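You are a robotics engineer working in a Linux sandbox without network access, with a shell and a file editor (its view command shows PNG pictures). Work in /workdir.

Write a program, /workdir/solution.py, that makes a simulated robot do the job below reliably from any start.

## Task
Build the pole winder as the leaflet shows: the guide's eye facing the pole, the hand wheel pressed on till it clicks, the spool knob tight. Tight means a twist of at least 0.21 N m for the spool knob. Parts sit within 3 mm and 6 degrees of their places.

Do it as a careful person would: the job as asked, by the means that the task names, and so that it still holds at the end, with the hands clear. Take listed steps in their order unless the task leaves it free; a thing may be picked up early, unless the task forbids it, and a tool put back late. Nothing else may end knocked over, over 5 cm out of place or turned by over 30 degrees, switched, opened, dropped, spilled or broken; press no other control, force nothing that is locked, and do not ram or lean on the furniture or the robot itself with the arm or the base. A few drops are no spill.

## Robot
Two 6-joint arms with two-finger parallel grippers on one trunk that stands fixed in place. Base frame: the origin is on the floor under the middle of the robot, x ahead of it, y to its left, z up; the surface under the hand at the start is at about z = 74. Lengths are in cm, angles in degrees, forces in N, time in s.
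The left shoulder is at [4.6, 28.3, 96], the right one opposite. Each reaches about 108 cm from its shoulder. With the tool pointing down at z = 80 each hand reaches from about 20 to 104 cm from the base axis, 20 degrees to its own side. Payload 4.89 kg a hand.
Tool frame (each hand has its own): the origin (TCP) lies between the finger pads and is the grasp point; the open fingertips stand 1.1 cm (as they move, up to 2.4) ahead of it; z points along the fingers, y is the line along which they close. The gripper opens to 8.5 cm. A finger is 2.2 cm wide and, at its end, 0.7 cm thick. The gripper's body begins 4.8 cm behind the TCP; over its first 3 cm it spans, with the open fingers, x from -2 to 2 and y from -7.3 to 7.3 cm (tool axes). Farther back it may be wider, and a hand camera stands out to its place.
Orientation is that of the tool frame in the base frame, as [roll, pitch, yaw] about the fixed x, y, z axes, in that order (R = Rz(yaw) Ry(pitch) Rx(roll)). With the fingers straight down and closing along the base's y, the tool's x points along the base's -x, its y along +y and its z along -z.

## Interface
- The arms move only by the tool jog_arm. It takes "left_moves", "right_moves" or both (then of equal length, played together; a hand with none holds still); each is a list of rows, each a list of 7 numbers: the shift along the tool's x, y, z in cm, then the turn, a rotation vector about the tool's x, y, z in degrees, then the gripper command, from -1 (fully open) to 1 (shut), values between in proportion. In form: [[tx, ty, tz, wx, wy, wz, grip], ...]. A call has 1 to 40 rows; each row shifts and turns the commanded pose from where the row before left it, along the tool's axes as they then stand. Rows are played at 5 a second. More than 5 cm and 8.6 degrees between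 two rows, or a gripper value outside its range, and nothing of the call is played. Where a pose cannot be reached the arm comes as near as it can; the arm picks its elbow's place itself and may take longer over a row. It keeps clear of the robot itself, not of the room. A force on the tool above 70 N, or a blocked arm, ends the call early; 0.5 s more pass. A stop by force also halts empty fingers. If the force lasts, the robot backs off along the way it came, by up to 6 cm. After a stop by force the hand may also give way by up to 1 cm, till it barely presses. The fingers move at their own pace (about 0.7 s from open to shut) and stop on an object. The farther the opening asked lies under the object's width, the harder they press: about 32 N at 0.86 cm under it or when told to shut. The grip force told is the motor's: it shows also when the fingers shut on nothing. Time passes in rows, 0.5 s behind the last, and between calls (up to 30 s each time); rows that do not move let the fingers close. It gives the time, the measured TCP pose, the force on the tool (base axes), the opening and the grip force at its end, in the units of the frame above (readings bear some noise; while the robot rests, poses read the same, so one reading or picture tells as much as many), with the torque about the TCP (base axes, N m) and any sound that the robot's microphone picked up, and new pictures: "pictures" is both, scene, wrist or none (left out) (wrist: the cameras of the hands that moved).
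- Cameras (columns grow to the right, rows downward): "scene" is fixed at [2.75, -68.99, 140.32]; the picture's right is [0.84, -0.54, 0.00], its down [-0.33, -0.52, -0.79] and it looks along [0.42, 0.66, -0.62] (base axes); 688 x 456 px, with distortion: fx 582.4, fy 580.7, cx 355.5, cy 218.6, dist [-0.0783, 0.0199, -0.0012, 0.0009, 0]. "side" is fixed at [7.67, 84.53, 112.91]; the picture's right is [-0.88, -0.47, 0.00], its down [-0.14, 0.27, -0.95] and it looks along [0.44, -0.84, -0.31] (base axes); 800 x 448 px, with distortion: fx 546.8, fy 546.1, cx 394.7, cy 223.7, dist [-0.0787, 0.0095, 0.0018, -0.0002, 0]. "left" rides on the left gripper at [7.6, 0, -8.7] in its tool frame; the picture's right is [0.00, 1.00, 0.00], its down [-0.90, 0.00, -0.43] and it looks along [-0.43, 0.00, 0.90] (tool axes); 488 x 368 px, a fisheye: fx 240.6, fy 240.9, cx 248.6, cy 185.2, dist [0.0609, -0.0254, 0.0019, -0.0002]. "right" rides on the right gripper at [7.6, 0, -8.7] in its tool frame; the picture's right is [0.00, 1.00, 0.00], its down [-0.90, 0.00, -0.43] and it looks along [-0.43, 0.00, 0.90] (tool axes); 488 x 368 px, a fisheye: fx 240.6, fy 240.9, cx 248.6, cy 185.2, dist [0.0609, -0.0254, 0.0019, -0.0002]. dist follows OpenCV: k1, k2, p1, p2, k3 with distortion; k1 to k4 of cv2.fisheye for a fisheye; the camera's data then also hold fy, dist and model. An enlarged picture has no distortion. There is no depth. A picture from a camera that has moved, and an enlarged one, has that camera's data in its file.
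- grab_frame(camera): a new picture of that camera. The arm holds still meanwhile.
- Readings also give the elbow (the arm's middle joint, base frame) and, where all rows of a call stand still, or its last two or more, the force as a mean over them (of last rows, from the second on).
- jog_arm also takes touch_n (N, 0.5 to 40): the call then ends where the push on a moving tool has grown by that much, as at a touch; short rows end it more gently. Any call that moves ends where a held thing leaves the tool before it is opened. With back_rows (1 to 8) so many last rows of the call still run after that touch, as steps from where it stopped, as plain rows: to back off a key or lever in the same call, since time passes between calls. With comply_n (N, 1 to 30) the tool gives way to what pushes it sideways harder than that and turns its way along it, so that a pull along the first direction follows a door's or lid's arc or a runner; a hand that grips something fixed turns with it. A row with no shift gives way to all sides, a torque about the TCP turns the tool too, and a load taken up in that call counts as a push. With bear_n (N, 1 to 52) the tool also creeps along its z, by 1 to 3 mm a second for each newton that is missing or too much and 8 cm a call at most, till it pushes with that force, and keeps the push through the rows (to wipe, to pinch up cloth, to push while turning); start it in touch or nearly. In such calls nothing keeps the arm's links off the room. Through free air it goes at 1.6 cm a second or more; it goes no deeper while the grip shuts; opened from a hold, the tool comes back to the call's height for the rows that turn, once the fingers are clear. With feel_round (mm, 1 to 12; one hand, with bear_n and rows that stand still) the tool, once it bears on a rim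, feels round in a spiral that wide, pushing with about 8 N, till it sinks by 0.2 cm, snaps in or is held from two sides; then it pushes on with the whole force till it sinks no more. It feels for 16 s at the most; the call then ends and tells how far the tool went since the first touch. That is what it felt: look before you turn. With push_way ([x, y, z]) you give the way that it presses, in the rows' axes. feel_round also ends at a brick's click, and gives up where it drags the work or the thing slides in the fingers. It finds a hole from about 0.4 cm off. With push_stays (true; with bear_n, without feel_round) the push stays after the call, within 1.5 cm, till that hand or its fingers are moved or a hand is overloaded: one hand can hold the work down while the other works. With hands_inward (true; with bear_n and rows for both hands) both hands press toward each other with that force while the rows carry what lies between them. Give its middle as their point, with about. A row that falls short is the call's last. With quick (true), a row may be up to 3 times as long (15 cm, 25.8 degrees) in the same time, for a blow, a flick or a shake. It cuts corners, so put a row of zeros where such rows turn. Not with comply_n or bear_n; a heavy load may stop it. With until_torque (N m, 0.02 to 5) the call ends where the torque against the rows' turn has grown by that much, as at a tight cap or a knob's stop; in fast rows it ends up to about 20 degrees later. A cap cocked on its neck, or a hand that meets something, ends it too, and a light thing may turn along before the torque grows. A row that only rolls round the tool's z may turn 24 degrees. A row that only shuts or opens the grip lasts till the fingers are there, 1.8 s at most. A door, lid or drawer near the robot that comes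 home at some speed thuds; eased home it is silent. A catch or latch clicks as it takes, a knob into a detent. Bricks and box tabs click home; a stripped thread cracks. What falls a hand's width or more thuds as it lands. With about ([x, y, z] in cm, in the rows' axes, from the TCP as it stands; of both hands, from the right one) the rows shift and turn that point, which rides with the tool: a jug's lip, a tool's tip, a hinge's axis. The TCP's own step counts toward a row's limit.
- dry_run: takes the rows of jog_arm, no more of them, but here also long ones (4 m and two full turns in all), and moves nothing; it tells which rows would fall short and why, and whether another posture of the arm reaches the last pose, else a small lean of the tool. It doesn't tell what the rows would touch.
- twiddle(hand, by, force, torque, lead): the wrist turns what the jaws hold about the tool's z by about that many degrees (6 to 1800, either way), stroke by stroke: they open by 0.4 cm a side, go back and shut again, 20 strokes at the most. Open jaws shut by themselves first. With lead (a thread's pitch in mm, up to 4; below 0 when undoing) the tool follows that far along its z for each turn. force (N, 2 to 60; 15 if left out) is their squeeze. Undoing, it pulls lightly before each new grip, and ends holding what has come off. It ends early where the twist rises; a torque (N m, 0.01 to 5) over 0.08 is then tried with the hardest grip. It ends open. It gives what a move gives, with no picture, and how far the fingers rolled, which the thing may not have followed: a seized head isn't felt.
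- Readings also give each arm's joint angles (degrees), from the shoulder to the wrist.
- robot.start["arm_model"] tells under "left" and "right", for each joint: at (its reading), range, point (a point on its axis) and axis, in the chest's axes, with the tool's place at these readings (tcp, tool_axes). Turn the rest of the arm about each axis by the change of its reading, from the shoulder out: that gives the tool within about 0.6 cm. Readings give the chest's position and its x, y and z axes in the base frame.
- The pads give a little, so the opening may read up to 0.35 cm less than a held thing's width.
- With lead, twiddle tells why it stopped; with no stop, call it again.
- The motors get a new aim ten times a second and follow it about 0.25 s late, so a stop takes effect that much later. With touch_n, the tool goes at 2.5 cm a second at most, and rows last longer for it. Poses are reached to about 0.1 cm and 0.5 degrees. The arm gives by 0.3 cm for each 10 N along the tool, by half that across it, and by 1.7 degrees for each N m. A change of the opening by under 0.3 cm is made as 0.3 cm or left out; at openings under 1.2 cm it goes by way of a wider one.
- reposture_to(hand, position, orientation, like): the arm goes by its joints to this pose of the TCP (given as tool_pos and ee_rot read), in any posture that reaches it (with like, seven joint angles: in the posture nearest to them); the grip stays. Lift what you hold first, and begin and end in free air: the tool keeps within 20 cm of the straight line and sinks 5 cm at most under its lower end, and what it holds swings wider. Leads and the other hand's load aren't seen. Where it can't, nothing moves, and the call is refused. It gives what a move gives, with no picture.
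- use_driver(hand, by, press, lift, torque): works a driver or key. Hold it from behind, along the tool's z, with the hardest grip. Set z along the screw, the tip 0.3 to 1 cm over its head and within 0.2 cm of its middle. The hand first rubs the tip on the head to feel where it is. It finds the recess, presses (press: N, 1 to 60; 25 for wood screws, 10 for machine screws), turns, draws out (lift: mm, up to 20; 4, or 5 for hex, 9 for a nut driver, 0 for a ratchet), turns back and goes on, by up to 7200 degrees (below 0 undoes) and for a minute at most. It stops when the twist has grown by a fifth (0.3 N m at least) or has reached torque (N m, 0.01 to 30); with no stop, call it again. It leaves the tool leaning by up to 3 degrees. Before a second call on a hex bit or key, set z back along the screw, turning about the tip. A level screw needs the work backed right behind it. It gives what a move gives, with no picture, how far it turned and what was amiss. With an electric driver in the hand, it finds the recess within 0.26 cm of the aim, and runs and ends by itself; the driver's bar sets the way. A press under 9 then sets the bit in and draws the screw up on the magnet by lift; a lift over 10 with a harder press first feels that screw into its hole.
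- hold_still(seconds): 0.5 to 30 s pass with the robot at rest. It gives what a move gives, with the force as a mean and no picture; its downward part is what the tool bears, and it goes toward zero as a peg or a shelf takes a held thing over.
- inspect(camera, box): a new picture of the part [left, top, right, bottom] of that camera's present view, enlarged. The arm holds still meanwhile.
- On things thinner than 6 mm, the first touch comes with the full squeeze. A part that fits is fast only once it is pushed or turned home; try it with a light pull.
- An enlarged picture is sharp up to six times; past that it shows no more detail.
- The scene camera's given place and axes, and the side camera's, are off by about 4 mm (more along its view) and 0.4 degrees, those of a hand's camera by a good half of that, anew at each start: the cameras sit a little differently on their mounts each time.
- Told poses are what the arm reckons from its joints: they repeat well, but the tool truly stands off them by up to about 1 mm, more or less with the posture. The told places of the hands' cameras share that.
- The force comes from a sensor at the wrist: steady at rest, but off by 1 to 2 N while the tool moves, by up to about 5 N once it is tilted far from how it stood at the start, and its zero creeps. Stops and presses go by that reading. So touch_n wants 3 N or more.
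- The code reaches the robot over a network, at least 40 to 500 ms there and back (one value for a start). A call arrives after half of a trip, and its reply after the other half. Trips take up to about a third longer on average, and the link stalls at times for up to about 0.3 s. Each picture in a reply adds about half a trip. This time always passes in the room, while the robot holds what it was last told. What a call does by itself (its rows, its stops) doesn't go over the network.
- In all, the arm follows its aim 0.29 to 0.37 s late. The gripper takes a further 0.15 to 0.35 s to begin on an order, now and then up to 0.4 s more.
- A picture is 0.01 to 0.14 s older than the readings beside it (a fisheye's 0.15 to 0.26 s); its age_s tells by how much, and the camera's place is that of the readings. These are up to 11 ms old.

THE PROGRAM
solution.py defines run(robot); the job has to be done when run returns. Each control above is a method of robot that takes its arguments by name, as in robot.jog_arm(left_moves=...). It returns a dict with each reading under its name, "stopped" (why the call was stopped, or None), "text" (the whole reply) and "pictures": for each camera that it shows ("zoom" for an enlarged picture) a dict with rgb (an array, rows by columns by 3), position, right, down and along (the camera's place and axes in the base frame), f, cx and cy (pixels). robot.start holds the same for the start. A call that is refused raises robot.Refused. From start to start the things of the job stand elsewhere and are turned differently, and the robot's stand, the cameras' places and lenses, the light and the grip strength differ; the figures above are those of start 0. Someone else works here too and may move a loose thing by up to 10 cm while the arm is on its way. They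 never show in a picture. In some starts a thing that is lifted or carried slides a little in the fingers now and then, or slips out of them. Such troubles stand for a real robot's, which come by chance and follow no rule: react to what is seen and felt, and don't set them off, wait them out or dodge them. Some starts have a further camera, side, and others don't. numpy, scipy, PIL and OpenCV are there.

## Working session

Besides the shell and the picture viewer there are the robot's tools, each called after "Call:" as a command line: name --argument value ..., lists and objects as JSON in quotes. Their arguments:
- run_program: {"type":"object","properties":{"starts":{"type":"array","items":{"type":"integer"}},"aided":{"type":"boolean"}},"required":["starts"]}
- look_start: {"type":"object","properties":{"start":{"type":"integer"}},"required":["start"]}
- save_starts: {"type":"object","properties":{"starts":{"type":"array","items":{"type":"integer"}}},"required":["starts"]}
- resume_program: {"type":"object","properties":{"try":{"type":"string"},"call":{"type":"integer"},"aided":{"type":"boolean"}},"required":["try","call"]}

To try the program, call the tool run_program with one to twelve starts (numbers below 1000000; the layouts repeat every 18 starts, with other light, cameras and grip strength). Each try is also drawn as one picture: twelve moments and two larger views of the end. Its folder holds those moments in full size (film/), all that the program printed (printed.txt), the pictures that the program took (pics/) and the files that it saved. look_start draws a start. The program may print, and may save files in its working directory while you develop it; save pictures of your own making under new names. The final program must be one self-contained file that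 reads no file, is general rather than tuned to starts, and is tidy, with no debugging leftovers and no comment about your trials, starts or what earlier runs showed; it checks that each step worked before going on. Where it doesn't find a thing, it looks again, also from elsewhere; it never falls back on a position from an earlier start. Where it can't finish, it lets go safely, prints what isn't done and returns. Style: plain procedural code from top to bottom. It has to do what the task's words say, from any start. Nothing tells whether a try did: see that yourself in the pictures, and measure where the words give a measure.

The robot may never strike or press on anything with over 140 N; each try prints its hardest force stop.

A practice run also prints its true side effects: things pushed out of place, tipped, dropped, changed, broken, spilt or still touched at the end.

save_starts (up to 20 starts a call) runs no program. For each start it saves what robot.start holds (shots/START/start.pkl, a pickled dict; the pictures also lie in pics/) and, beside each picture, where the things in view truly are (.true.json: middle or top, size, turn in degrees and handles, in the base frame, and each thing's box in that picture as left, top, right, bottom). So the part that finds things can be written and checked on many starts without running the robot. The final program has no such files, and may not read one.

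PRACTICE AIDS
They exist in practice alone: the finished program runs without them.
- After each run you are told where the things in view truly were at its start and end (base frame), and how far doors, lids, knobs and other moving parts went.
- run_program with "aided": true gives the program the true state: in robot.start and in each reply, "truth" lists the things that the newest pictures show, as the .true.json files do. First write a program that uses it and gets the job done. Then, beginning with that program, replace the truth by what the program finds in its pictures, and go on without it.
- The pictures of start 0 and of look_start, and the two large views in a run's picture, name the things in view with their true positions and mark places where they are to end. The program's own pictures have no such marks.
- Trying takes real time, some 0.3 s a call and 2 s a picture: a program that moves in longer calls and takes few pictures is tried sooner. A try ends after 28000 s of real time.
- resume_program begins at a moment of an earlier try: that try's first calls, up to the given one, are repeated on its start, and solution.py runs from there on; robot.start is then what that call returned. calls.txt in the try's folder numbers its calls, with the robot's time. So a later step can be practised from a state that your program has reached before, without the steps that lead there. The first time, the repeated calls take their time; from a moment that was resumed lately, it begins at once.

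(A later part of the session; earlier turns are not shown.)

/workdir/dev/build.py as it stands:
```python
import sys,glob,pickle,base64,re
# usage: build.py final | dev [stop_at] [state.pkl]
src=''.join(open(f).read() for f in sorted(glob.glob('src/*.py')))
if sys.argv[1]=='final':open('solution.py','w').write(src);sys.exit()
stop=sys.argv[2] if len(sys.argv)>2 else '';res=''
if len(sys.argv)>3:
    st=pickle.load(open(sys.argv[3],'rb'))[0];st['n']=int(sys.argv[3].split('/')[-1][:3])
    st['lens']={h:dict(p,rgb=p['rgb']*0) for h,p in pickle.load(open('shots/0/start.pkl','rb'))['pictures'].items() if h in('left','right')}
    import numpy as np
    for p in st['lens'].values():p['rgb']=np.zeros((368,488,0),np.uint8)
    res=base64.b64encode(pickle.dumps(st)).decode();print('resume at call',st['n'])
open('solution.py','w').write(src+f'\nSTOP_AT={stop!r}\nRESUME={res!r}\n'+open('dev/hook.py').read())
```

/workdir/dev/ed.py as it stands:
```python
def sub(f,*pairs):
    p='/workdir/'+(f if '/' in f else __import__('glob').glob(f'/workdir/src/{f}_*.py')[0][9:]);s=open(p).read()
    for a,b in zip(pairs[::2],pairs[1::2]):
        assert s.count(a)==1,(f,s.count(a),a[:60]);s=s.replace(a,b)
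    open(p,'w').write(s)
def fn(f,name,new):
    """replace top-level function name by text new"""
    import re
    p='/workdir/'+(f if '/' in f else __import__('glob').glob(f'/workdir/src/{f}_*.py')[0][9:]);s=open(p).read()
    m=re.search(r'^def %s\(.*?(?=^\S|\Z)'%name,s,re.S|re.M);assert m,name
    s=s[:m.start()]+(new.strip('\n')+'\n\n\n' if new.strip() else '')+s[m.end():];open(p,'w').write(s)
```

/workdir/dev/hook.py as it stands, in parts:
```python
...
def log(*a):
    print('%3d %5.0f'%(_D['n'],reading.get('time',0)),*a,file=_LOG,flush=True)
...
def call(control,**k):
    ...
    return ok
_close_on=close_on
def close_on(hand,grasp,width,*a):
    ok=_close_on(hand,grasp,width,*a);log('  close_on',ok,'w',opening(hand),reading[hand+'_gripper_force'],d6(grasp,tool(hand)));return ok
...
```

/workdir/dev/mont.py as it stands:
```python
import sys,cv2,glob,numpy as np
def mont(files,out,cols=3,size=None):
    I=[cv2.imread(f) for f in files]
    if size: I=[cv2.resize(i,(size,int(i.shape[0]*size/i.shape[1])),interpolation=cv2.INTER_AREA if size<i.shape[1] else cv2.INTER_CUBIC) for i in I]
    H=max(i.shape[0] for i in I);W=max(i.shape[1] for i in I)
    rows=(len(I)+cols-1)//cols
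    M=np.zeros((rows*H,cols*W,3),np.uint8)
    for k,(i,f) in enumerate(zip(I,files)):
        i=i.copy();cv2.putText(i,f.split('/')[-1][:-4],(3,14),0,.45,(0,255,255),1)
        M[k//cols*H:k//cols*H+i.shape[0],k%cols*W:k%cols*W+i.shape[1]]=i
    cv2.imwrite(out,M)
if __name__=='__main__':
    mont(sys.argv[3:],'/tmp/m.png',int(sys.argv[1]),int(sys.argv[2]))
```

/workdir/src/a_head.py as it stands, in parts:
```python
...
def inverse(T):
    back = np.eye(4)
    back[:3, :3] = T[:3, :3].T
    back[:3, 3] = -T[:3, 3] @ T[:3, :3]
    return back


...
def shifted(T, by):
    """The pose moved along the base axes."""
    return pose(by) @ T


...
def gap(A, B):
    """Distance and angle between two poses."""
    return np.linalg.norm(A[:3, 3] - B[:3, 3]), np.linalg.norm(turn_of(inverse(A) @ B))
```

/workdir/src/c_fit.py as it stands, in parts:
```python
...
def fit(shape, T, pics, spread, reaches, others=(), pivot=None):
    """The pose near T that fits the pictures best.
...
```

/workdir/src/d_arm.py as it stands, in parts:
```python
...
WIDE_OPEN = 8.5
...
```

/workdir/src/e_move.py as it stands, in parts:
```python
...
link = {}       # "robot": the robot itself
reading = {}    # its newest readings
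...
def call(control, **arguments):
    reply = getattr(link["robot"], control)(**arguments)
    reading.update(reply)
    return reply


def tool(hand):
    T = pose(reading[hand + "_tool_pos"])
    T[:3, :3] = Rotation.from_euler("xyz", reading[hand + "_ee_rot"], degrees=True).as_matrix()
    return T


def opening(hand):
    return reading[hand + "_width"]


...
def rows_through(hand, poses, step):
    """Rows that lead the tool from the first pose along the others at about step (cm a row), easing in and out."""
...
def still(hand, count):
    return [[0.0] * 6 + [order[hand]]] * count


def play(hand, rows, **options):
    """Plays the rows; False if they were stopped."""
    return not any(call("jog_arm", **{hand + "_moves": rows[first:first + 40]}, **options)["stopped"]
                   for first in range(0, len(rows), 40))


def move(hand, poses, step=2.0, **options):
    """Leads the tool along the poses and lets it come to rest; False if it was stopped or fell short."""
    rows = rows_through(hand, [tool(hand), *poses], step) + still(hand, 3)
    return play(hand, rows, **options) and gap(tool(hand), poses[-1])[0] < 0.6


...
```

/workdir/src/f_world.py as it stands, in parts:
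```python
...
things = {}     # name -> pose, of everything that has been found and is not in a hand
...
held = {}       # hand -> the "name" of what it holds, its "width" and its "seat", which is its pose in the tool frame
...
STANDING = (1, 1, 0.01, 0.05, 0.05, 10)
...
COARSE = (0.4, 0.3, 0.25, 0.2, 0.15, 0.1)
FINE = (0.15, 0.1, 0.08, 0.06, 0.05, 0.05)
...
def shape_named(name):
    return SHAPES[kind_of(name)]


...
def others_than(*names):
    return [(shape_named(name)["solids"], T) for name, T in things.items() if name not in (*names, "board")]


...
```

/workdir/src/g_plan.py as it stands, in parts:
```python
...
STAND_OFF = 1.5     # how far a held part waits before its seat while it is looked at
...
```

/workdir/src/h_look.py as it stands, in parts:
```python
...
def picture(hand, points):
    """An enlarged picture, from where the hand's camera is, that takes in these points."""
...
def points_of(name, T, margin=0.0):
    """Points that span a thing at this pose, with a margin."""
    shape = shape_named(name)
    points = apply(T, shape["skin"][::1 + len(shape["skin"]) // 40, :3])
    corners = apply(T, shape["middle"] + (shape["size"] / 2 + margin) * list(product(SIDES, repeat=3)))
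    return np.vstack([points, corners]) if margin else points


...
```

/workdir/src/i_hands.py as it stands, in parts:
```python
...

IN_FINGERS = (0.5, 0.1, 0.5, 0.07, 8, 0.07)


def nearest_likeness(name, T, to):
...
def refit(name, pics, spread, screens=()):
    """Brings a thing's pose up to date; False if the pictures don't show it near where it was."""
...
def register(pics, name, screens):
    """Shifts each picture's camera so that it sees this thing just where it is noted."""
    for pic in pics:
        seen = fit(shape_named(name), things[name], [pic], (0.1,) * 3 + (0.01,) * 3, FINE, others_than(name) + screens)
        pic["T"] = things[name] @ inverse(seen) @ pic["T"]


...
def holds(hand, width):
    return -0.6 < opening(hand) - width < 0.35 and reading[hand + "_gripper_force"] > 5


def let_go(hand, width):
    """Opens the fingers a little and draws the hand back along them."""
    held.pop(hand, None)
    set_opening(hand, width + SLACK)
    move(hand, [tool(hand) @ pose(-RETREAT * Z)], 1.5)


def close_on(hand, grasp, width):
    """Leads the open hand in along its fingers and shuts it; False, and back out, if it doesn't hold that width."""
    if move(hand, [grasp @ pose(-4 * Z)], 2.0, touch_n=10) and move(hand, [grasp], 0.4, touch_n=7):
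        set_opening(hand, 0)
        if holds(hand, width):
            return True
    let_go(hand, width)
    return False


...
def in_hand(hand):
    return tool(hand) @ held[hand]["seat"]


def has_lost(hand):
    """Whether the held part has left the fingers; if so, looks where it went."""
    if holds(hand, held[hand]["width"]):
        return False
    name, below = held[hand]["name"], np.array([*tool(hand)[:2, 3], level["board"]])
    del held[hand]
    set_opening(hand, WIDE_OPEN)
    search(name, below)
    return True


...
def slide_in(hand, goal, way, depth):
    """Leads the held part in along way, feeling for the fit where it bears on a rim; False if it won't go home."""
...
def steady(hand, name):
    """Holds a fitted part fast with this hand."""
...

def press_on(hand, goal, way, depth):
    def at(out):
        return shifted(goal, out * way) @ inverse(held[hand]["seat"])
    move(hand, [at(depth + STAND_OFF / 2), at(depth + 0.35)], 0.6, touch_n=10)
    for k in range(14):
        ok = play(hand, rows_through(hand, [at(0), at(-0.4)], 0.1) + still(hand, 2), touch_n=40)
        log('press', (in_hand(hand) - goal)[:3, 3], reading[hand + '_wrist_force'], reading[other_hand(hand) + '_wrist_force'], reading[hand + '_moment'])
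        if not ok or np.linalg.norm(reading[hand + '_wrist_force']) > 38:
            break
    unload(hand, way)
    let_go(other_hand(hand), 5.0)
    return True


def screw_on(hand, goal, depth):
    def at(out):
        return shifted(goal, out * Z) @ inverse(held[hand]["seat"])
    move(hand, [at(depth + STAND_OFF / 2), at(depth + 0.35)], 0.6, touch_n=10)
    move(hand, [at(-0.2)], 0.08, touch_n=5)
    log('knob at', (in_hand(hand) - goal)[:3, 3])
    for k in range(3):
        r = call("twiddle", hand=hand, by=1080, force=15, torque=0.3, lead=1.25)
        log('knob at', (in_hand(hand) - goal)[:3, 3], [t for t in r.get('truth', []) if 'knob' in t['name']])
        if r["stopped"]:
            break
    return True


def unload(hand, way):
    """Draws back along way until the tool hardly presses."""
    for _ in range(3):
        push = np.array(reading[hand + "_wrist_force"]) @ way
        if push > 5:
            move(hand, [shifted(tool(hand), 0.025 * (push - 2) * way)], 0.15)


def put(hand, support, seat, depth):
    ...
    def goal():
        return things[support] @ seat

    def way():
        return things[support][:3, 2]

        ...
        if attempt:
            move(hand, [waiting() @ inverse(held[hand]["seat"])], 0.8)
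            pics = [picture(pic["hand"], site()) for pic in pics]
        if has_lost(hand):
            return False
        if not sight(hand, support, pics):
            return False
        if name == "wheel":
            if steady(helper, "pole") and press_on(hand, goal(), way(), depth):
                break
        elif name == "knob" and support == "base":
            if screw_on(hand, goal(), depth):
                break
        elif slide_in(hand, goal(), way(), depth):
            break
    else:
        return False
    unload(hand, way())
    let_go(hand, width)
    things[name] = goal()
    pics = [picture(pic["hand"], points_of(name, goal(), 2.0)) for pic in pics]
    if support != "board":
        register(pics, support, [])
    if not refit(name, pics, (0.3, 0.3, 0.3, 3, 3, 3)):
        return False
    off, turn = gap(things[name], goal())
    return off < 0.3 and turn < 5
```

```bash
cd /workdir && cat > /tmp/e.py <<'EOF'
import sys;sys.path.insert(0,'dev')
from ed import *
sub('e','''    reply = getattr(link["robot"], control)(**arguments)
    reading.update(reply)''','''    reply = getattr(link["robot"], control)(**arguments)
    reading.update({"heard": "", **reply})''')
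fn('i','press_on','''
def press_on(hand, way):
    """Presses the held wheel along its shaft, a little harder each time, till it clicks; False if it doesn't."""
    for _ in range(10):
        play(hand, rows_through(hand, [tool(hand), shifted(tool(hand), -0.25 * way)], 0.1) + still(hand, 2))
        if "snap" in reading["heard"] or np.array(reading[hand + "_wrist_force"]) @ way > 32:
            break
    return "snap" in reading["heard"]
''')
fn('i','screw_on','''
def screw_on(hand, goal, depth):
    def at(out):
        return shifted(goal, out * Z) @ inverse(held[hand]["seat"])
    move(hand, [at(depth + STAND_OFF / 2), at(depth + 0.35)], 0.6, touch_n=10)
    move(hand, [at(-0.2)], 0.08, touch_n=5)
    log('knob at', (in_hand(hand) - goal)[:3, 3])
    for k in range(6):
        r = call("twiddle", hand=hand, by=720, force=15, torque=0.3, lead=1.25)
        log('knob at', (in_hand(hand) - goal)[:3, 3], reading[hand+'_moment'], [t for t in r.get('truth', []) if 'knob' in t['name']])
        if r["stopped"]:
            break
    return True
''')
fn('i','sight','''
def sight_support(support, pics, screens=()):
    """Brings the poses of the base and of a part's support up to date; False if the base isn't where it was."""
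    if support != "board":
        if not refit("base", pics, STANDING, screens):
            return False
        if support != "base":
            refit(support, pics, (0.15, 0.15, 0.01, 0.05, 0.05, 0.5), screens)
        register(pics, support, screens)
    return True


def sight(hand, support, pics):
    """Brings the support's pose and the held part's seat in the fingers up to date; False if the base has gone."""
    shape = shape_named(held[hand]["name"])
    if not sight_support(support, pics, [(shape["solids"], in_hand(hand))]):
        return False
    seen = fit(shape, in_hand(hand), pics, IN_FINGERS, COARSE + FINE, others_than(), tool(hand))
    held[hand]["seat"] = inverse(tool(hand)) @ seen
    return True
''')
sub('i','others_than(name) + screens)','[*others_than(name), *screens])')
sub('i','''            if steady(helper, "pole") and press_on(hand, goal(), way(), depth):
                break
''','''            if steady(helper, "pole") and slide_in(hand, goal(), way(), depth) and press_on(hand, way()):
                unload(hand, way())
                let_go(helper, 5.0)
                break
''','''    things[name] = goal()
    pics = [picture(pic["hand"], points_of(name, goal(), 2.0)) for pic in pics]
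    if support != "board":
        register(pics, support, [])
''','''    pics = [picture(pic["hand"], points_of(name, goal(), 2.0)) for pic in pics]
    sight_support(support, pics, [(shape_named(name)["solids"], goal())])
    things[name] = goal()
''')
EOF
python /tmp/e.py && python dev/build.py dev "" runs/012_start0/dbg/193_stepwheel.pkl
```

```text
resume at call 193
```

Call:
resume_program --try "012_start0" --call 193 --aided true

```text
start 0: the program ran to its end; ended at 785 s after 81 calls; force stops 0; side effects: none; picture: runs/013_start0/film.png
truly, at the start (base frame, cm): winder base middle [47.5, 1.0, 79.8], turned -90.0 degrees; drip pan middle [62.3, -6.7, 75.9], turned 93.0 degrees; upright middle [58.0, -21.0, 80.3], turned 170.0 degrees; bearing middle [48.8, -18.3, 76.0], turned 115.0 degrees; keeper middle [41.5, -20.0, 75.6], turned -90.0 degrees; upright middle [44.3, -28.9, 80.3], turned -99.0 degrees; bearing middle [49.3, -34.4, 76.0], turned 42.0 degrees; keeper middle [53.5, -40.1, 75.6], turned -109.0 degrees; wrapped pole middle [60.8, 27.3, 77.9], turned 0.0 degrees; felt brake pad middle [42.0, 38.1, 75.4], turned -136.0 degrees; twine spool middle [52.0, 31.2, 77.6], turned 59.0 degrees; twine guide middle [48.5, 23.5, 79.3], turned -90.0 degrees; hand wheel middle [41.5, -36.0, 76.3], turned -90.0 degrees; spool knob middle [53.4, 40.9, 75.7], turned -128.0 degrees; pole rest middle [60.5, 28.0, 75.7], turned -90.0 degrees; winder leaflet middle [80.0, -7.2, 87.3], turned -96.0 degrees
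truly, at the end (base frame, cm): winder base middle [47.5, 1.0, 79.8], turned -90.0 degrees; drip pan middle [51.1, 1.1, 78.5], turned -90.0 degrees; upright middle [51.1, -10.5, 81.1], turned 90.0 degrees; bearing middle [51.1, -10.5, 84.4], turned 90.0 degrees; keeper middle [51.1, 12.5, 86.2], turned 90.0 degrees; upright middle [51.1, 12.6, 81.1], turned 90.0 degrees; bearing middle [51.0, 12.6, 84.4], turned -90.0 degrees; keeper middle [51.1, -10.4, 86.2], turned 90.0 degrees; wrapped pole middle [51.0, 0.4, 84.8], turned 0.0 degrees; felt brake pad middle [42.1, 37.8, 75.4], turned -140.0 degrees; twine spool middle [52.0, 31.2, 77.6], turned 59.0 degrees; twine guide middle [48.5, 23.5, 79.3], turned -90.0 degrees; hand wheel middle [51.1, -13.9, 84.8], turned 0.0 degrees; spool knob middle [53.4, 40.9, 75.7], turned -128.0 degrees
```

```bash
cd /workdir && cut -c1-200 runs/013_start0/log.txt; cat runs/013_start0/printed.txt
```

```text
194   555    . r hold_still 0.5 F [ 0. -0. -1.] w 6.84  
196   564 PLAN wheel ('right', 'w', 5.56, 'cost 3.6', 'tilt 45', '') 2s
198   570   last_look True q 0.84 [ 0.06  0.26 -0.    0.    0.    0.03]
201   579   close_on True w 5.55 31.6 [ 0.09 -0.04  0.02 -0.45 -0.09 -0.15]
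206   592   refit base True q 0.72 [-0.04  0.01  0.02 -0.03 -0.03 -0.1 ]
206   592   refit pole True q 0.67 [-0.04  0.    0.1  -0.01  0.33  0.  ]
206   592   sight True q 0.71 slip [-0.09 -0.02  0.1   0.05 -1.66  0.05] reg [-0. -0.  0.] [-0.    0.01 -0.06] w 5.55
210   605   close_on True w 4.96 32.2 [ 0.01 -0.    0.01  0.05  0.13 -0.23]
212   611   slide_in True [-0.02 -0.1  -0.06 -0.26 -0.37  0.03]
213   612    . r  F [ -1. -11.  -4.] w 5.55  
214   614    . r  F [ -1. -15.  -2.] w 5.55  
215   616    . r  F [ -0. -19.  -4.] w 5.55  {'heard': 'snap'}
216   618    . r  F [ -0. -10.  -5.] w 5.55  
224   630   refit base True q 0.76 [ 0.02  0.04 -0.01  0.05  0.05 -0.17]
224   630   refit pole True q 0.72 [ 0.    0.   -0.37  0.01 -0.   -0.  ]
224   630   refit wheel True q 0.75 [-0.06 -0.06  0.09  0.17  1.21 -0.  ]
224   630 DONE wheel
226   640 PLAN pad ('left', 'w', 4.0, 'cost 2.5', 'tilt 15', '') 3s
228   646   last_look True q 0.88 [ 0.1   0.08 -0.    0.   -0.    0.12]
233   660   close_on False w 5.16 0.0 [ 0.   -0.03 -5.04 -0.07  0.21 -0.08]
234   664 PLAN pad ('left', 'w', 4.0, 'cost 2.5', 'tilt 15', '') 4s
236   671   last_look True q 0.87 [ 0.   -0.01 -0.01  0.   -0.    0.19]
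241   684   close_on False w 5.16 0.1 [ 0.02 -0.03 -5.    0.22  0.21  0.3 ]
242   688 PLAN pad ('left', 'w', 4.0, 'cost 2.5', 'tilt 15', '') 3s
244   694   last_look True q 0.88 [ 0.   -0.17 -0.01  0.   -0.    0.17]
249   709   close_on False w 5.16 0.0 [ 0.01  0.05 -4.96  0.01  0.02 -0.02]
250   712 PLAN pad ('left', 'w', 4.0, 'cost 2.5', 'tilt 15', '') 3s
252   719   last_look True q 0.87 [-0.03 -0.   -0.01  0.   -0.    0.18]
257   733   close_on False w 5.16 0.1 [ 0.1   0.02 -4.93  0.07  0.02 -0.23]
258   736 PLAN pad ('left', 'w', 4.0, 'cost 2.5', 'tilt 15', '') 3s
260   743   last_look True q 0.88 [ 0.04 -0.08 -0.01  0.   -0.    0.18]
265   757   close_on False w 5.16 0.2 [-0.02  0.03 -4.96  0.19  0.12  0.04]
266   761 PLAN pad ('left', 'w', 4.0, 'cost 2.5', 'tilt 15', '') 4s
268   768   last_look True q 0.88 [ 0.08 -0.04 -0.01  0.   -0.    0.18]
273   782   close_on False w 5.24 0.0 [ 0.01 -0.02 -4.95 -0.28 -0.08  0.32]
273   782 FAILED pad
```

```bash
cd /workdir && sed -n '228,234p' runs/013_start0/calls.txt | cut -c1-250; ls runs/013_start0 runs/013_start0/pics | head -30
```

```text
228 646.6 s inspect
229 650.1 s jog_arm
230 653.4 s jog_arm
231 655.9 s jog_arm
232 657.8 s jog_arm
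233 660.3 s jog_arm
234 663.6 s jog_arm
runs/013_start0:
calls.txt
dbg
film
film.png
log.txt
pics
printed.txt
solution.py
texts.txt

runs/013_start0/pics:
232_zoom.json
232_zoom.png
237_zoom.json
237_zoom.png
244_zoom.json
244_zoom.png
246_zoom.json
246_zoom.png
264_zoom.json
264_zoom.png
265_zoom.json
265_zoom.png
270_zoom.json
270_zoom.png
278_zoom.json
278_zoom.png
287_zoom.json
287_zoom.png
```

```bash
cd /workdir && cat > /tmp/e.py <<'EOF'
import sys;sys.path.insert(0,'dev')
from ed import *
sub('dev/hook.py','''_close_on=close_on
''','''_holds=holds
def holds(hand,width):
    ok=_holds(hand,width)
    if not ok:log('   not holding',opening(hand),reading[hand+'_gripper_force'])
    return ok
_close_on=close_on
''')
EOF
python /tmp/e.py; python dev/mont.py 3 480 runs/013_start0/dbg/228_lookpad_0.jpg runs/013_start0/dbg/224_placedwheel_*.jpg
```

```text
(no output)
```

View /tmp/m.png

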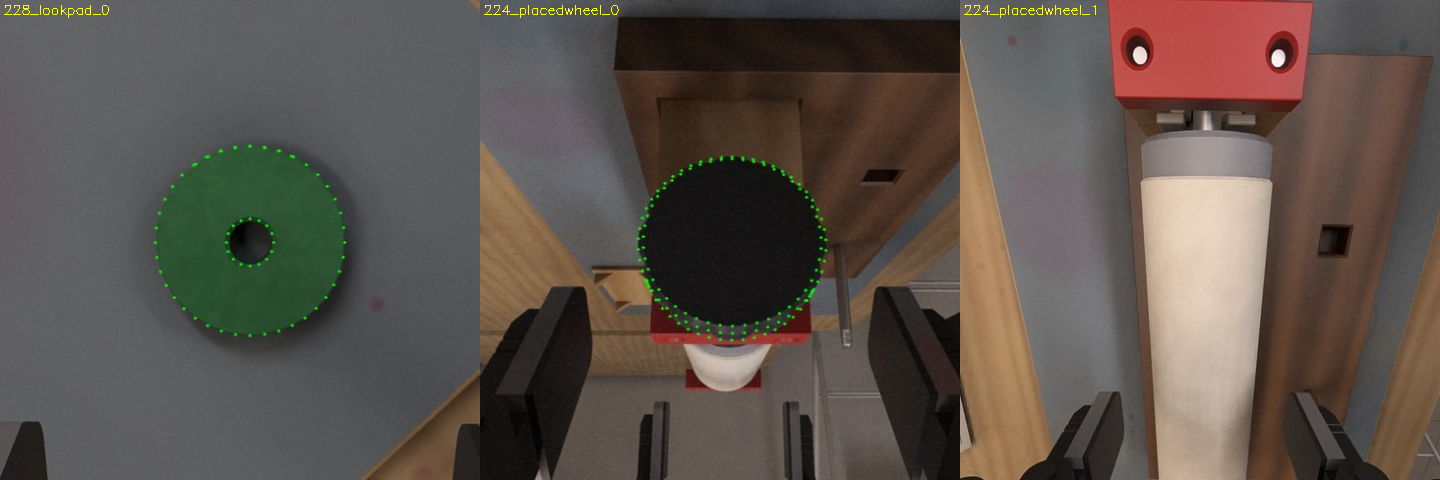

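```bash
cd /workdir && python dev/build.py dev "" runs/013_start0/dbg/224_steppad.pkl && cat >> solution.py <<'EOF'
_so=set_opening
def set_opening(hand,width):
    if width==0 and 'pad' not in fitted:
        for w in (4.0,3.7,3.4,3.0,0):
            _so(hand,w);log('asked',w,opening(hand),reading[hand+'_gripper_force'])
        _so(hand,5.2);raise Exception('x')
    _so(hand,width)
EOF
```

```text
resume at call 224
```

Call:
resume_program --try "013_start0" --call 224 --aided true

```text
start 0: the program ran to its end; ended at 666 s after 13 calls; force stops 0; side effects: none; picture: runs/014_start0/film.png
truly, at the start (base frame, cm): winder base middle [47.5, 1.0, 79.8], turned -90.0 degrees; drip pan middle [62.3, -6.7, 75.9], turned 93.0 degrees; upright middle [58.0, -21.0, 80.3], turned 170.0 degrees; bearing middle [48.8, -18.3, 76.0], turned 115.0 degrees; keeper middle [41.5, -20.0, 75.6], turned -90.0 degrees; upright middle [44.3, -28.9, 80.3], turned -99.0 degrees; bearing middle [49.3, -34.4, 76.0], turned 42.0 degrees; keeper middle [53.5, -40.1, 75.6], turned -109.0 degrees; wrapped pole middle [60.8, 27.3, 77.9], turned 0.0 degrees; felt brake pad middle [42.0, 38.1, 75.4], turned -136.0 degrees; twine spool middle [52.0, 31.2, 77.6], turned 59.0 degrees; twine guide middle [48.5, 23.5, 79.3], turned -90.0 degrees; hand wheel middle [41.5, -36.0, 76.3], turned -90.0 degrees; spool knob middle [53.4, 40.9, 75.7], turned -128.0 degrees; pole rest middle [60.5, 28.0, 75.7], turned -90.0 degrees; winder leaflet middle [80.0, -7.2, 87.3], turned -96.0 degrees
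truly, at the end (base frame, cm): winder base middle [47.5, 1.0, 79.8], turned -90.0 degrees; drip pan middle [51.1, 1.1, 78.5], turned -90.0 degrees; upright middle [51.1, -10.5, 81.1], turned 90.0 degrees; bearing middle [51.1, -10.5, 84.4], turned 90.0 degrees; keeper middle [51.1, 12.5, 86.2], turned 90.0 degrees; upright middle [51.1, 12.6, 81.1], turned 90.0 degrees; bearing middle [51.0, 12.6, 84.4], turned -90.0 degrees; keeper middle [51.1, -10.4, 86.2], turned 90.0 degrees; wrapped pole middle [51.0, 0.4, 84.8], turned 0.0 degrees; felt brake pad middle [42.1, 38.0, 75.4], turned -137.0 degrees; twine spool middle [52.0, 31.2, 77.6], turned 59.0 degrees; twine guide middle [48.5, 23.5, 79.3], turned -90.0 degrees; hand wheel middle [51.1, -13.9, 84.8], turned 0.0 degrees; spool knob middle [53.4, 40.9, 75.7], turned -128.0 degrees; pole rest middle [60.5, 28.0, 75.7], turned -90.0 degrees; winder board middle [50.0, 1.0, 74.4], turned -90.0 degrees
rt
    if not take(name, plan):
           ~~~~^^^^^^^^^^^^
  File "solution.py", line 1214, in take
    if not close_on(hand, grasp, width):
           ~~~~~~~~^^^^^^^^^^^^^^^^^^^^
  File "solution.py", line 1539, in close_on
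    ok=_close_on(hand,grasp,width,*a);log('  close_on',ok,'w',opening(hand),reading[hand+'_gripper_force'],d6(grasp,tool(hand)));return ok
  File "solution.py", line 1194, in close_on
    set_opening(hand, 0)
    ~~~~~~~~~~~^^^^^^^^^
  File "solution.py", line 1575, in set_opening
    _so(hand,5.2);raise Exception('x')
                  ^^^^^^^^^^^^^^^^^^^^
Exception: x
```

```bash
cd /workdir && grep -E "asked|\. " runs/014_start0/log.txt | cut -c1-200
```

```text
225   631    . r hold_still 0.5 F [-1.  0. -4.] w 6.8  
229   648   last_look True q 0.85 [ 0.06  0.1  -0.01  0.   -0.    0.21]
232   657 asked 4.0 4.08 0.1
233   658 asked 3.7 3.76 2.4
234   660 asked 3.4 3.56 5.8
235   662 asked 3.0 3.32 10.9
236   664 asked 0 3.0 29.6
```

```bash
cd /workdir && cat > /tmp/e.py <<'EOF'
import sys;sys.path.insert(0,'dev')
from ed import *
sub('i','return -0.6 < opening','return -0.85 < opening',
'def close_on(hand, grasp, width):','def close_on(hand, grasp, width, soft=False):',
'''        set_opening(hand, 0)
''','''        set_opening(hand, width - 0.9 if soft else 0)
''','if not close_on(hand, grasp, width):','if not close_on(hand, grasp, width, name == "pad"):')
EOF
python /tmp/e.py; python dev/build.py dev "" runs/013_start0/dbg/224_steppad.pkl
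```

```text
resume at call 224
```

Call:
resume_program --try "013_start0" --call 224 --aided true

```text
start 0: the program ran to its end; ended at 907 s after 90 calls; force stops 0; side effects: none; picture: runs/015_start0/film.png
truly, at the start (base frame, cm): winder base middle [47.5, 1.0, 79.8], turned -90.0 degrees; drip pan middle [62.3, -6.7, 75.9], turned 93.0 degrees; upright middle [58.0, -21.0, 80.3], turned 170.0 degrees; bearing middle [48.8, -18.3, 76.0], turned 115.0 degrees; keeper middle [41.5, -20.0, 75.6], turned -90.0 degrees; upright middle [44.3, -28.9, 80.3], turned -99.0 degrees; bearing middle [49.3, -34.4, 76.0], turned 42.0 degrees; keeper middle [53.5, -40.1, 75.6], turned -109.0 degrees; wrapped pole middle [60.8, 27.3, 77.9], turned 0.0 degrees; felt brake pad middle [42.0, 38.1, 75.4], turned -136.0 degrees; twine spool middle [52.0, 31.2, 77.6], turned 59.0 degrees; twine guide middle [48.5, 23.5, 79.3], turned -90.0 degrees; hand wheel middle [41.5, -36.0, 76.3], turned -90.0 degrees; spool knob middle [53.4, 40.9, 75.7], turned -128.0 degrees; pole rest middle [60.5, 28.0, 75.7], turned -90.0 degrees; winder leaflet middle [80.0, -7.2, 87.3], turned -96.0 degrees
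truly, at the end (base frame, cm): winder base middle [46.6, 1.7, 79.8], turned -88.0 degrees; drip pan middle [50.2, 1.9, 78.5], turned -88.0 degrees; upright middle [50.6, -9.6, 81.1], turned 92.0 degrees; bearing middle [50.7, -9.7, 84.4], turned 92.0 degrees; keeper middle [49.8, 13.3, 86.2], turned 92.0 degrees; upright middle [49.7, 13.3, 81.1], turned 92.0 degrees; bearing middle [49.8, 13.4, 84.4], turned -88.0 degrees; keeper middle [50.7, -9.6, 86.2], turned 92.0 degrees; wrapped pole middle [50.3, 1.2, 84.8], turned 2.0 degrees; felt brake pad middle [41.8, 7.0, 78.0], turned 52.0 degrees; twine spool middle [52.0, 31.2, 77.6], turned 59.0 degrees; twine guide middle [48.5, 23.5, 79.3], turned -90.0 degrees; hand wheel middle [50.8, -13.1, 84.8], turned 2.0 degrees; spool knob middle [53.4, 40.9, 75.7], turned -128.0 degrees
```

```bash
cd /workdir && cut -c1-200 runs/015_start0/log.txt; cat runs/015_start0/printed.txt; ls runs/015_start0/dbg
```

```text
225   631    . r hold_still 0.5 F [-1.  0. -4.] w 6.8  
227   640 PLAN pad ('left', 'w', 4.0, 'cost 2.5', 'tilt 15', '') 3s
229   647   last_look True q 0.88 [ 0.08  0.09 -0.01  0.   -0.    0.18]
232   656   close_on True w 3.4 8.4 [ 0.05 -0.06  0.    0.33 -0.19  0.26]
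237   669   refit base True q 0.78 [ 0.04 -0.02 -0.02 -0.   -0.06  0.14]
237   669   sight True q 0.56 slip [-0.01  0.   -0.   -0.   -0.79 -0.  ] reg [-0.   -0.03 -0.01] [-0.02 -0.04  0.05] w 3.4
239   675    . l  8 F [ 0. -1. -5.] w 3.35 12 (left hand): touch {'stopped in row 12 (left hand)': "the force on the tool changed by as much as was asked; the commanded pose now lies on the row's line
240   683    . l  12 3 F [-3. -2.  6.] w 3.4  {'the left tool went since the first touch': [-0.02, -0.06, -4.2]}
241   687    . l  8 F [-0. -3.  9.] w 3.35  
241   687   slide_in True [-0.17 -0.04 -0.14 -0.84  4.47  0.65]
246   694   refit base True q 0.75 [-0.02  0.01 -0.    0.04 -0.05 -0.05]
246   694   refit pad True q 0.90 [ 0.02  0.   -0.49 -0.11 -0.27  0.  ]
248   704 PLAN pad ('left', 'w', 4.0, 'cost 2.5', 'tilt 15', '') 4s
250   713   last_look True q 0.83 [-0.   -0.04  0.    0.    0.    0.12]
253   722   close_on True w 3.35 7.0 [-0.01  0.03  0.09  0.03 -0.3  -0.21]
254   724    . l  F [-0.  0.  0.] w 3.12 7 (left hand): the held thing left the tool {'stopped in row 7 (left hand)': 'the held thing left the tool; the commanded pose is now the measured one'}
255   726    not holding 3.12 0.1
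256   728 SEARCH pad [42.47  6.18 74.99]
260   735 detect pad nothing
260   735 detect pad q 0.72/0.03 [42.3  6.7 78. ] tilt 1 fallen 3s
261   744 PLAN pad ('left', 'w', 4.0, 'cost 2.5', 'tilt 16', '') 4s
263   753   last_look True q 0.73 [-0.02 -0.01 -0.    0.    0.    0.28]
266   762   close_on True w 3.4 8.0 [-0.03  0.01 -0.03 -0.28  0.37  0.1 ]
267   764    . l  F [-0.  0.  0.] w 3.08 5 (left hand): the held thing left the tool {'stopped in row 5 (left hand)': 'the held thing left the tool; the commanded pose is now the measured one'}
268   766    not holding 3.08 0.1
269   768 SEARCH pad [42.46  6.18 74.99]
273   774 detect pad nothing
273   774 detect pad q 0.65/0.03 [42.3  6.7 78. ] tilt 0 fallen 2s
274   782 PLAN pad ('left', 'w', 4.0, 'cost 2.5', 'tilt 15', '') 3s
276   791   last_look True q 0.66 [-0.03 -0.    0.    0.    0.    0.03]
279   800   close_on True w 3.4 7.7 [-0.02  0.03 -0.01 -0.2  -0.35 -0.02]
280   801    . l  F [ 0.  0. -0.] w 3.12 5 (left hand): the held thing left the tool {'stopped in row 5 (left hand)': 'the held thing left the tool; the commanded pose is now the measured one'}
281   803    not holding 3.12 0.0
282   805 SEARCH pad [42.46  6.17 74.99]
286   812 detect pad nothing
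286   812 detect pad q 0.62/0.11 [42.2  6.8 78. ] tilt 1 fallen 2s
287   820 PLAN pad ('left', 'w', 4.0, 'cost 2.5', 'tilt 16', '') 4s
289   830   last_look True q 0.72 [ 0.    0.   -0.    0.01  0.    0.35]
292   839   close_on True w 3.35 7.1 [ 0.02  0.01  0.04 -0.24 -0.17  0.07]
293   841    . l  F [0. 0. 0.] w 3.12 8 (left hand): the held thing left the tool {'stopped in row 8 (left hand)': 'the held thing left the tool; the commanded pose is now the measured one'}
294   844    not holding 3.12 0.2
295   846 SEARCH pad [42.51  6.16 74.99]
299   852 detect pad nothing
299   852 detect pad q 0.70/0.02 [41.7  6.8 78. ] tilt 1 fallen 2s
300   860 PLAN pad ('left', 'w', 4.0, 'cost 2.4', 'tilt 14', '') 5s
302   870   last_look True q 0.67 [ 0.08  0.08 -0.   -0.    0.    0.21]
305   879   close_on True w 3.4 6.7 [ 0.07  0.05  0.01  0.29 -0.05 -0.24]
306   880    . l  F [-0. -0.  0.] w 3.12 6 (left hand): the held thing left the tool {'stopped in row 6 (left hand)': 'the held thing left the tool; the commanded pose is now the measured one'}
308   890    not holding 3.12 0.1
309   892 SEARCH pad [42.51  6.24 74.99]
313   898 detect pad nothing
313   898 detect pad q 0.64/0.20 [41.8  7.  78. ] tilt 0 fallen 2s
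313   898 FAILED pad
225_steppad.pkl
229_lookpad_0.jpg
237_sightpad.pkl
237_sightpad_0.jpg
237_sightpad_1.jpg
246_placedpad_0.jpg
246_placedpad_1.jpg
246_refitpad.pkl
250_lookpad_0.jpg
260_detectpad.pkl
263_lookpad_0.jpg
273_detectpad.pkl
276_lookpad_0.jpg
286_detectpad.pkl
289_lookpad_0.jpg
299_detectpad.pkl
302_lookpad_0.jpg
313_detectpad.pkl
```

```bash
cd /workdir && python dev/mont.py 4 400 runs/015_start0/dbg/237_sightpad_*.jpg runs/015_start0/dbg/246_placedpad_*.jpg; cut -c1-900 runs/015_start0/texts.txt | grep -v "joint\|elbow\|chest\|^right" | head -30
```

```text
225 time: 630.9
left_tool_pos: [51.07, 0.73, 90.32]
left_ee_rot: [179.7, -0.1, -89.2]
left_wrist_force: [0.0, 0.3, -0.2]
left_mean force: [0.05, 0.23, -0.2]
left_moment: [-0.06, -0.02, -0.06]
left_width: 6.28
left_gripper_force: 0.0
240 time: 683.3
left_tool_pos: [42.51, 6.08, 81.68]
left_ee_rot: [-179.0, -20.3, 45.4]
left_wrist_force: [-2.6, -1.7, 6.0]
left_mean force: [-1.02, -0.46, 7.1]
left_moment: [-0.08, 0.01, -0.04]
left_width: 3.4
left_gripper_force: 8.2
the left tool went since the first touch: [-0.02, -0.06, -4.2]
```

View /tmp/m.png

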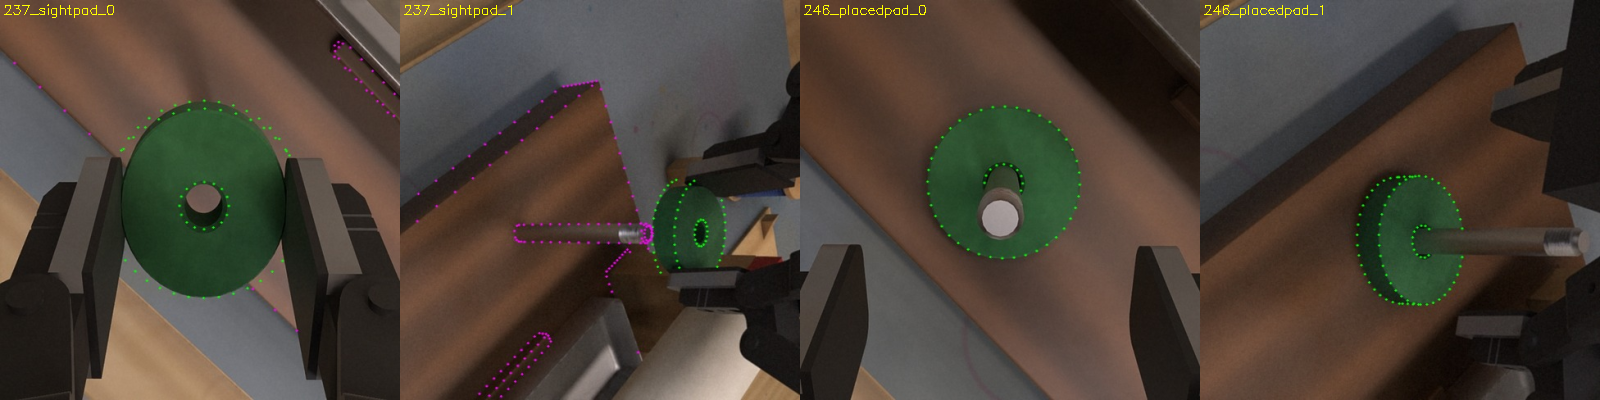

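```bash
cd /workdir && cat > /tmp/e.py <<'EOF'
import sys;sys.path.insert(0,'dev')
from ed import *
sub('i','width - 0.9 if soft','width - 0.45 if soft','"_gripper_force"] > 5','"_gripper_force"] > 1.5',
'''    del held[hand]
    set_opening(hand, WIDE_OPEN)
''','''    let_go(hand, held[hand]["width"])
''','''    things[name] = goal()
    if not refit(name, pics, (0.3, 0.3, 0.3, 3, 3, 3)):
        return False
    off, turn = gap(things[name], goal())
''','''    things[name] = home = shifted(goal(), -DROP.get(name, 0) * way())
    if not refit(name, pics, (0.3, 0.3, 0.3, 3, 3, 3)):
        return False
    off, turn = gap(things[name], home)
''','IN_FINGERS = (0.5, 0.1, 0.5, 0.07, 8, 0.07)\n','IN_FINGERS = (0.5, 0.1, 0.5, 0.07, 8, 0.07)\nDROP = {"pad": 0.5}\n')
EOF
python /tmp/e.py; python dev/build.py dev "" runs/013_start0/dbg/224_steppad.pkl
```

```text
resume at call 224
```

Call:
resume_program --try "013_start0" --call 224 --aided true

```text
start 0: the program ran to its end; ended at 1003 s after 80 calls; force stops 0; side effects: none; picture: runs/016_start0/film.png
truly, at the start (base frame, cm): winder base middle [47.5, 1.0, 79.8], turned -90.0 degrees; drip pan middle [62.3, -6.7, 75.9], turned 93.0 degrees; upright middle [58.0, -21.0, 80.3], turned 170.0 degrees; bearing middle [48.8, -18.3, 76.0], turned 115.0 degrees; keeper middle [41.5, -20.0, 75.6], turned -90.0 degrees; upright middle [44.3, -28.9, 80.3], turned -99.0 degrees; bearing middle [49.3, -34.4, 76.0], turned 42.0 degrees; keeper middle [53.5, -40.1, 75.6], turned -109.0 degrees; wrapped pole middle [60.8, 27.3, 77.9], turned 0.0 degrees; felt brake pad middle [42.0, 38.1, 75.4], turned -136.0 degrees; twine spool middle [52.0, 31.2, 77.6], turned 59.0 degrees; twine guide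 middle [48.5, 23.5, 79.3], turned -90.0 degrees; hand wheel middle [41.5, -36.0, 76.3], turned -90.0 degrees; spool knob middle [53.4, 40.9, 75.7], turned -128.0 degrees; pole rest middle [60.5, 28.0, 75.7], turned -90.0 degrees; winder leaflet middle [80.0, -7.2, 87.3], turned -96.0 degrees
truly, at the end (base frame, cm): winder base middle [47.5, 1.0, 79.8], turned -90.0 degrees; drip pan middle [51.1, 1.1, 78.5], turned -90.0 degrees; upright middle [51.1, -10.5, 81.1], turned 90.0 degrees; bearing middle [51.1, -10.5, 84.4], turned 90.0 degrees; keeper middle [51.1, 12.5, 86.2], turned 90.0 degrees; upright middle [51.1, 12.5, 81.1], turned 90.0 degrees; bearing middle [51.0, 12.6, 84.4], turned -90.0 degrees; keeper middle [51.1, -10.4, 86.2], turned 90.0 degrees; wrapped pole middle [51.0, 0.4, 84.8], turned 0.0 degrees; felt brake pad middle [42.9, 6.5, 78.0], turned 43.0 degrees; twine spool middle [42.9, 6.6, 81.2], turned 30.0 degrees; twine guide middle [42.9, -4.4, 80.1], turned 90.0 degrees; hand wheel middle [51.1, -13.9, 84.8], turned 0.0 degrees; spool knob middle [42.9, 6.5, 84.8], turned -121.0 degrees
```

```bash
cd /workdir && cut -c1-330 runs/016_start0/log.txt; grep -v "joint\|elbow\|chest\|^right\|ee_rot\|_force\|width" runs/016_start0/texts.txt | cut -c1-400
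```

```text
225   631    . r hold_still 0.5 F [-1.  0. -4.] w 6.8  
227   640 PLAN pad ('left', 'w', 4.0, 'cost 2.5', 'tilt 15', '') 4s
229   648   last_look True q 0.87 [ 0.1   0.06 -0.01  0.   -0.    0.18]
232   656   close_on True w 3.69 3.3 [-0.01 -0.07  0.01 -0.04  0.01 -0.22]
237   670   refit base True q 0.78 [ 0.01  0.02 -0.01 -0.02 -0.04  0.1 ]
237   670   sight True q 0.63 slip [ 0.32  0.    0.12 -0.   -8.29 -0.  ] reg [-0.   -0.02 -0.02] [-0.01 -0.01  0.04] w 3.69
239   680   slide_in True [ 0.05 -0.01 -0.21 -0.14 -0.23 -0.32]
243   684   refit base True q 0.75 [-0.09  0.    0.    0.01 -0.    0.92]
243   684   refit pad True q 0.85 [-0.05 -0.    0.09 -0.67  2.7   0.  ]
243   684 DONE pad
245   694 PLAN spool ('left', 'w', 4.4, 'cost 0.3', 'tilt 0', '') 6s
247   704   last_look True q 0.93 [ 0.01  0.01 -0.01  0.01 -0.05 -1.05]
250   713   close_on True w 4.36 31.7 [-0.03  0.01  0.03  0.04 -0.15 -0.03]
255   724   refit base True q 0.64 [ 0.13  0.    0.02 -0.05 -0.03 -0.94]
255   724   sight True q 0.85 slip [ 0.02 -0.02 -0.01  0.07  0.08 -0.  ] reg [ 0.01  0.02 -0.05] [-0.01 -0.04  0.01] w 4.36
257   733    . l  8 F [0. 0. 1.] w 4.36 30 (left hand): touch {'stopped in row 30 (left hand)': "the force on the tool changed by as much as was asked; the commanded pose now lies on the row's line, as far along as the tool got"}
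257   733   slide_in True [ 0.01  0.09  0.06  0.37 -0.2   0.  ]
261   737   refit base True q 0.72 [ 0.01 -0.   -0.01  0.07 -0.04  0.22]
261   737   refit spool True q 0.89 [0.   0.06 0.11 0.02 0.18 0.02]
261   737 DONE spool
263   747 PLAN knob ('left', 'w', 3.14, 'cost 1.9', 'tilt 0', '') 2s
265   753   last_look True q 0.83 [ 0.03  0.02 -0.    0.    0.01  0.1 ]
268   762   close_on True w 3.16 32.2 [ 0.02  0.02  0.02 -0.19 -0.21  0.21]
273   774   refit base True q 0.78 [ 0.   -0.02  0.    0.    0.01 -0.55]
273   774   sight True q 0.84 slip [ 0.04 -0.01  0.11 -0.02 -0.26 -0.  ] reg [-0.    0.   -0.01] [ 0.03 -0.02  0.02] w 3.16
275   778    . l  5 F [-0.  0.  0.] w 3.16 10 (left hand): touch {'stopped in row 10 (left hand)': "the force on the tool changed by as much as was asked; the commanded pose now lies on the row's line, as far along as the tool got"}
275   778 knob at [-0.07 -0.    0.73]
276   832    . l twiddle left 720 15 0.3 1.25 F [0. 0. 0.] w 4.76  {'fingers rolled': 720.0, 'strokes': 6}
276   832 knob at [-0.04 -0.02  0.57] [-0.04, 0.03, -0.05] [{'name': 'spool knob', 'centre': [42.9, 6.5, 85.3], 'size': [3.2, 3.2, 1.7], 'yaw': -159.0, 'tilt': 0, 'foot_top_z': [84.5, 86.2]}]
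277   885    . l twiddle left 720 15 0.3 1.25 F [0. 0. 0.] w 4.76  {'fingers rolled': 720.0, 'strokes': 6}
277   885 knob at [-0.07  0.03  0.32] [-0.06, -0.05, -0.05] [{'name': 'spool knob', 'centre': [42.9, 6.5, 85.1], 'size': [3.2, 3.2, 1.7], 'yaw': -161.0, 'tilt': 0, 'foot_top_z': [84.2, 85.9]}]
278   937    . l twiddle left 720 15 0.3 1.25 F [0. 0. 0.] w 4.72 the twist at the wrist rose to the torque asked for {'fingers rolled': 636.0, 'strokes': 6}
278   937 knob at [-0.02 -0.01  0.13] [-0.04, 0.0, -0.04] [{'name': 'spool knob', 'centre': [42.9, 6.5, 84.8], 'size': [3.2, 3.2, 1.7], 'yaw': -121.0, 'tilt': 0, 'foot_top_z': [84.0, 85.7]}]
282   941   refit base True q 0.82 [-0.    0.    0.   -0.01 -0.03  0.13]
282   941   refit knob True q 0.86 [-0.07  0.02  0.08  1.89  1.44 -0.  ]
282   941 DONE knob
284   951 PLAN guide ('left', 'w', 1.6, 'cost 0.3', 'tilt 0', '') 0s
286   956   last_look True q 0.72 [ 0.11  0.09 -0.   -0.   -0.02  1.02]
289   965   close_on True w 1.59 31.8 [-0.05  0.11  0.01  0.23  0.11  0.28]
294   979   refit base True q 0.77 [-0.03 -0.01  0.   -0.   -0.02  0.1 ]
294   979   sight True q 0.50 slip [ 0.02  0.15 -0.14  0.06 -0.18 -0.  ] reg [ 0.03  0.   -0.  ] [-0.02  0.01 -0.03] w 1.59
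296   984    . l  8 F [2. 0. 1.] w 1.59 9 (left hand): touch {'stopped in row 9 (left hand)': "the force on the tool changed by as much as was asked; the commanded pose now lies on the row's line, as far along as the tool got"}
297   987    . l  12 3 F [0. 1. 2.] w 1.59 5 (left hand): it sank and bears again, or is held from two sides {'the left tool went since the first touch': [0.12, -0.01, -1.56], 'stopped in row 5 (left hand)': 'it sank and bears again, or is held from two sides; the commanded pose is now the measured one'}
298   989    . l  8 F [1. 1. 1.] w 1.59 6 (left hand): touch {'stopped in row 6 (left hand)': "the force on the tool changed by as much as was asked; the commanded pose now lies on the row's line, as far along as the tool got"}
298   989   slide_in True [ 0.06  0.14  0.06 -0.61 -0.22  0.31]
302   994   refit base True q 0.82 [-0.01  0.   -0.    0.    0.02  0.03]
302   994   refit guide True q 0.72 [-0.03  0.04 -0.07  0.78  0.21  0.4 ]
302   994 DONE guide
225 time: 630.9
left_tool_pos: [51.07, 0.73, 90.32]
left_mean force: [0.05, 0.23, -0.2]
left_moment: [-0.03, -0.02, -0.05]
276 time: 831.5
left_tool_pos: [42.93, 6.48, 87.58]
left_mean force: [0.34, 0.03, 0.31]
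left_moment: [-0.04, 0.03, -0.05]
fingers rolled: 720.0
strokes: 6
277 time: 884.8
left_tool_pos: [42.89, 6.54, 87.33]
left_mean force: [0.12, 0.43, 0.4]
left_moment: [-0.06, -0.05, -0.05]
fingers rolled: 720.0
strokes: 6
278 time: 937.3
left_tool_pos: [42.9, 6.49, 87.14]
left_mean force: [0.25, 0.22, 0.56]
left_moment: [-0.04, 0.0, -0.04]
fingers rolled: 636.0
strokes: 6
stopped: the twist at the wrist rose to the torque asked for
297 time: 987.4
left_tool_pos: [42.95, -4.53, 82.78]
left_mean force: [1.21, 0.17, 6.15]
left_moment: [-0.05, 0.07, -0.04]
the left tool went since the first touch: [0.12, -0.01, -1.56]
stopped in row 5 (left hand): it sank and bears again, or is held from two sides; the commanded pose is now the measured one
```

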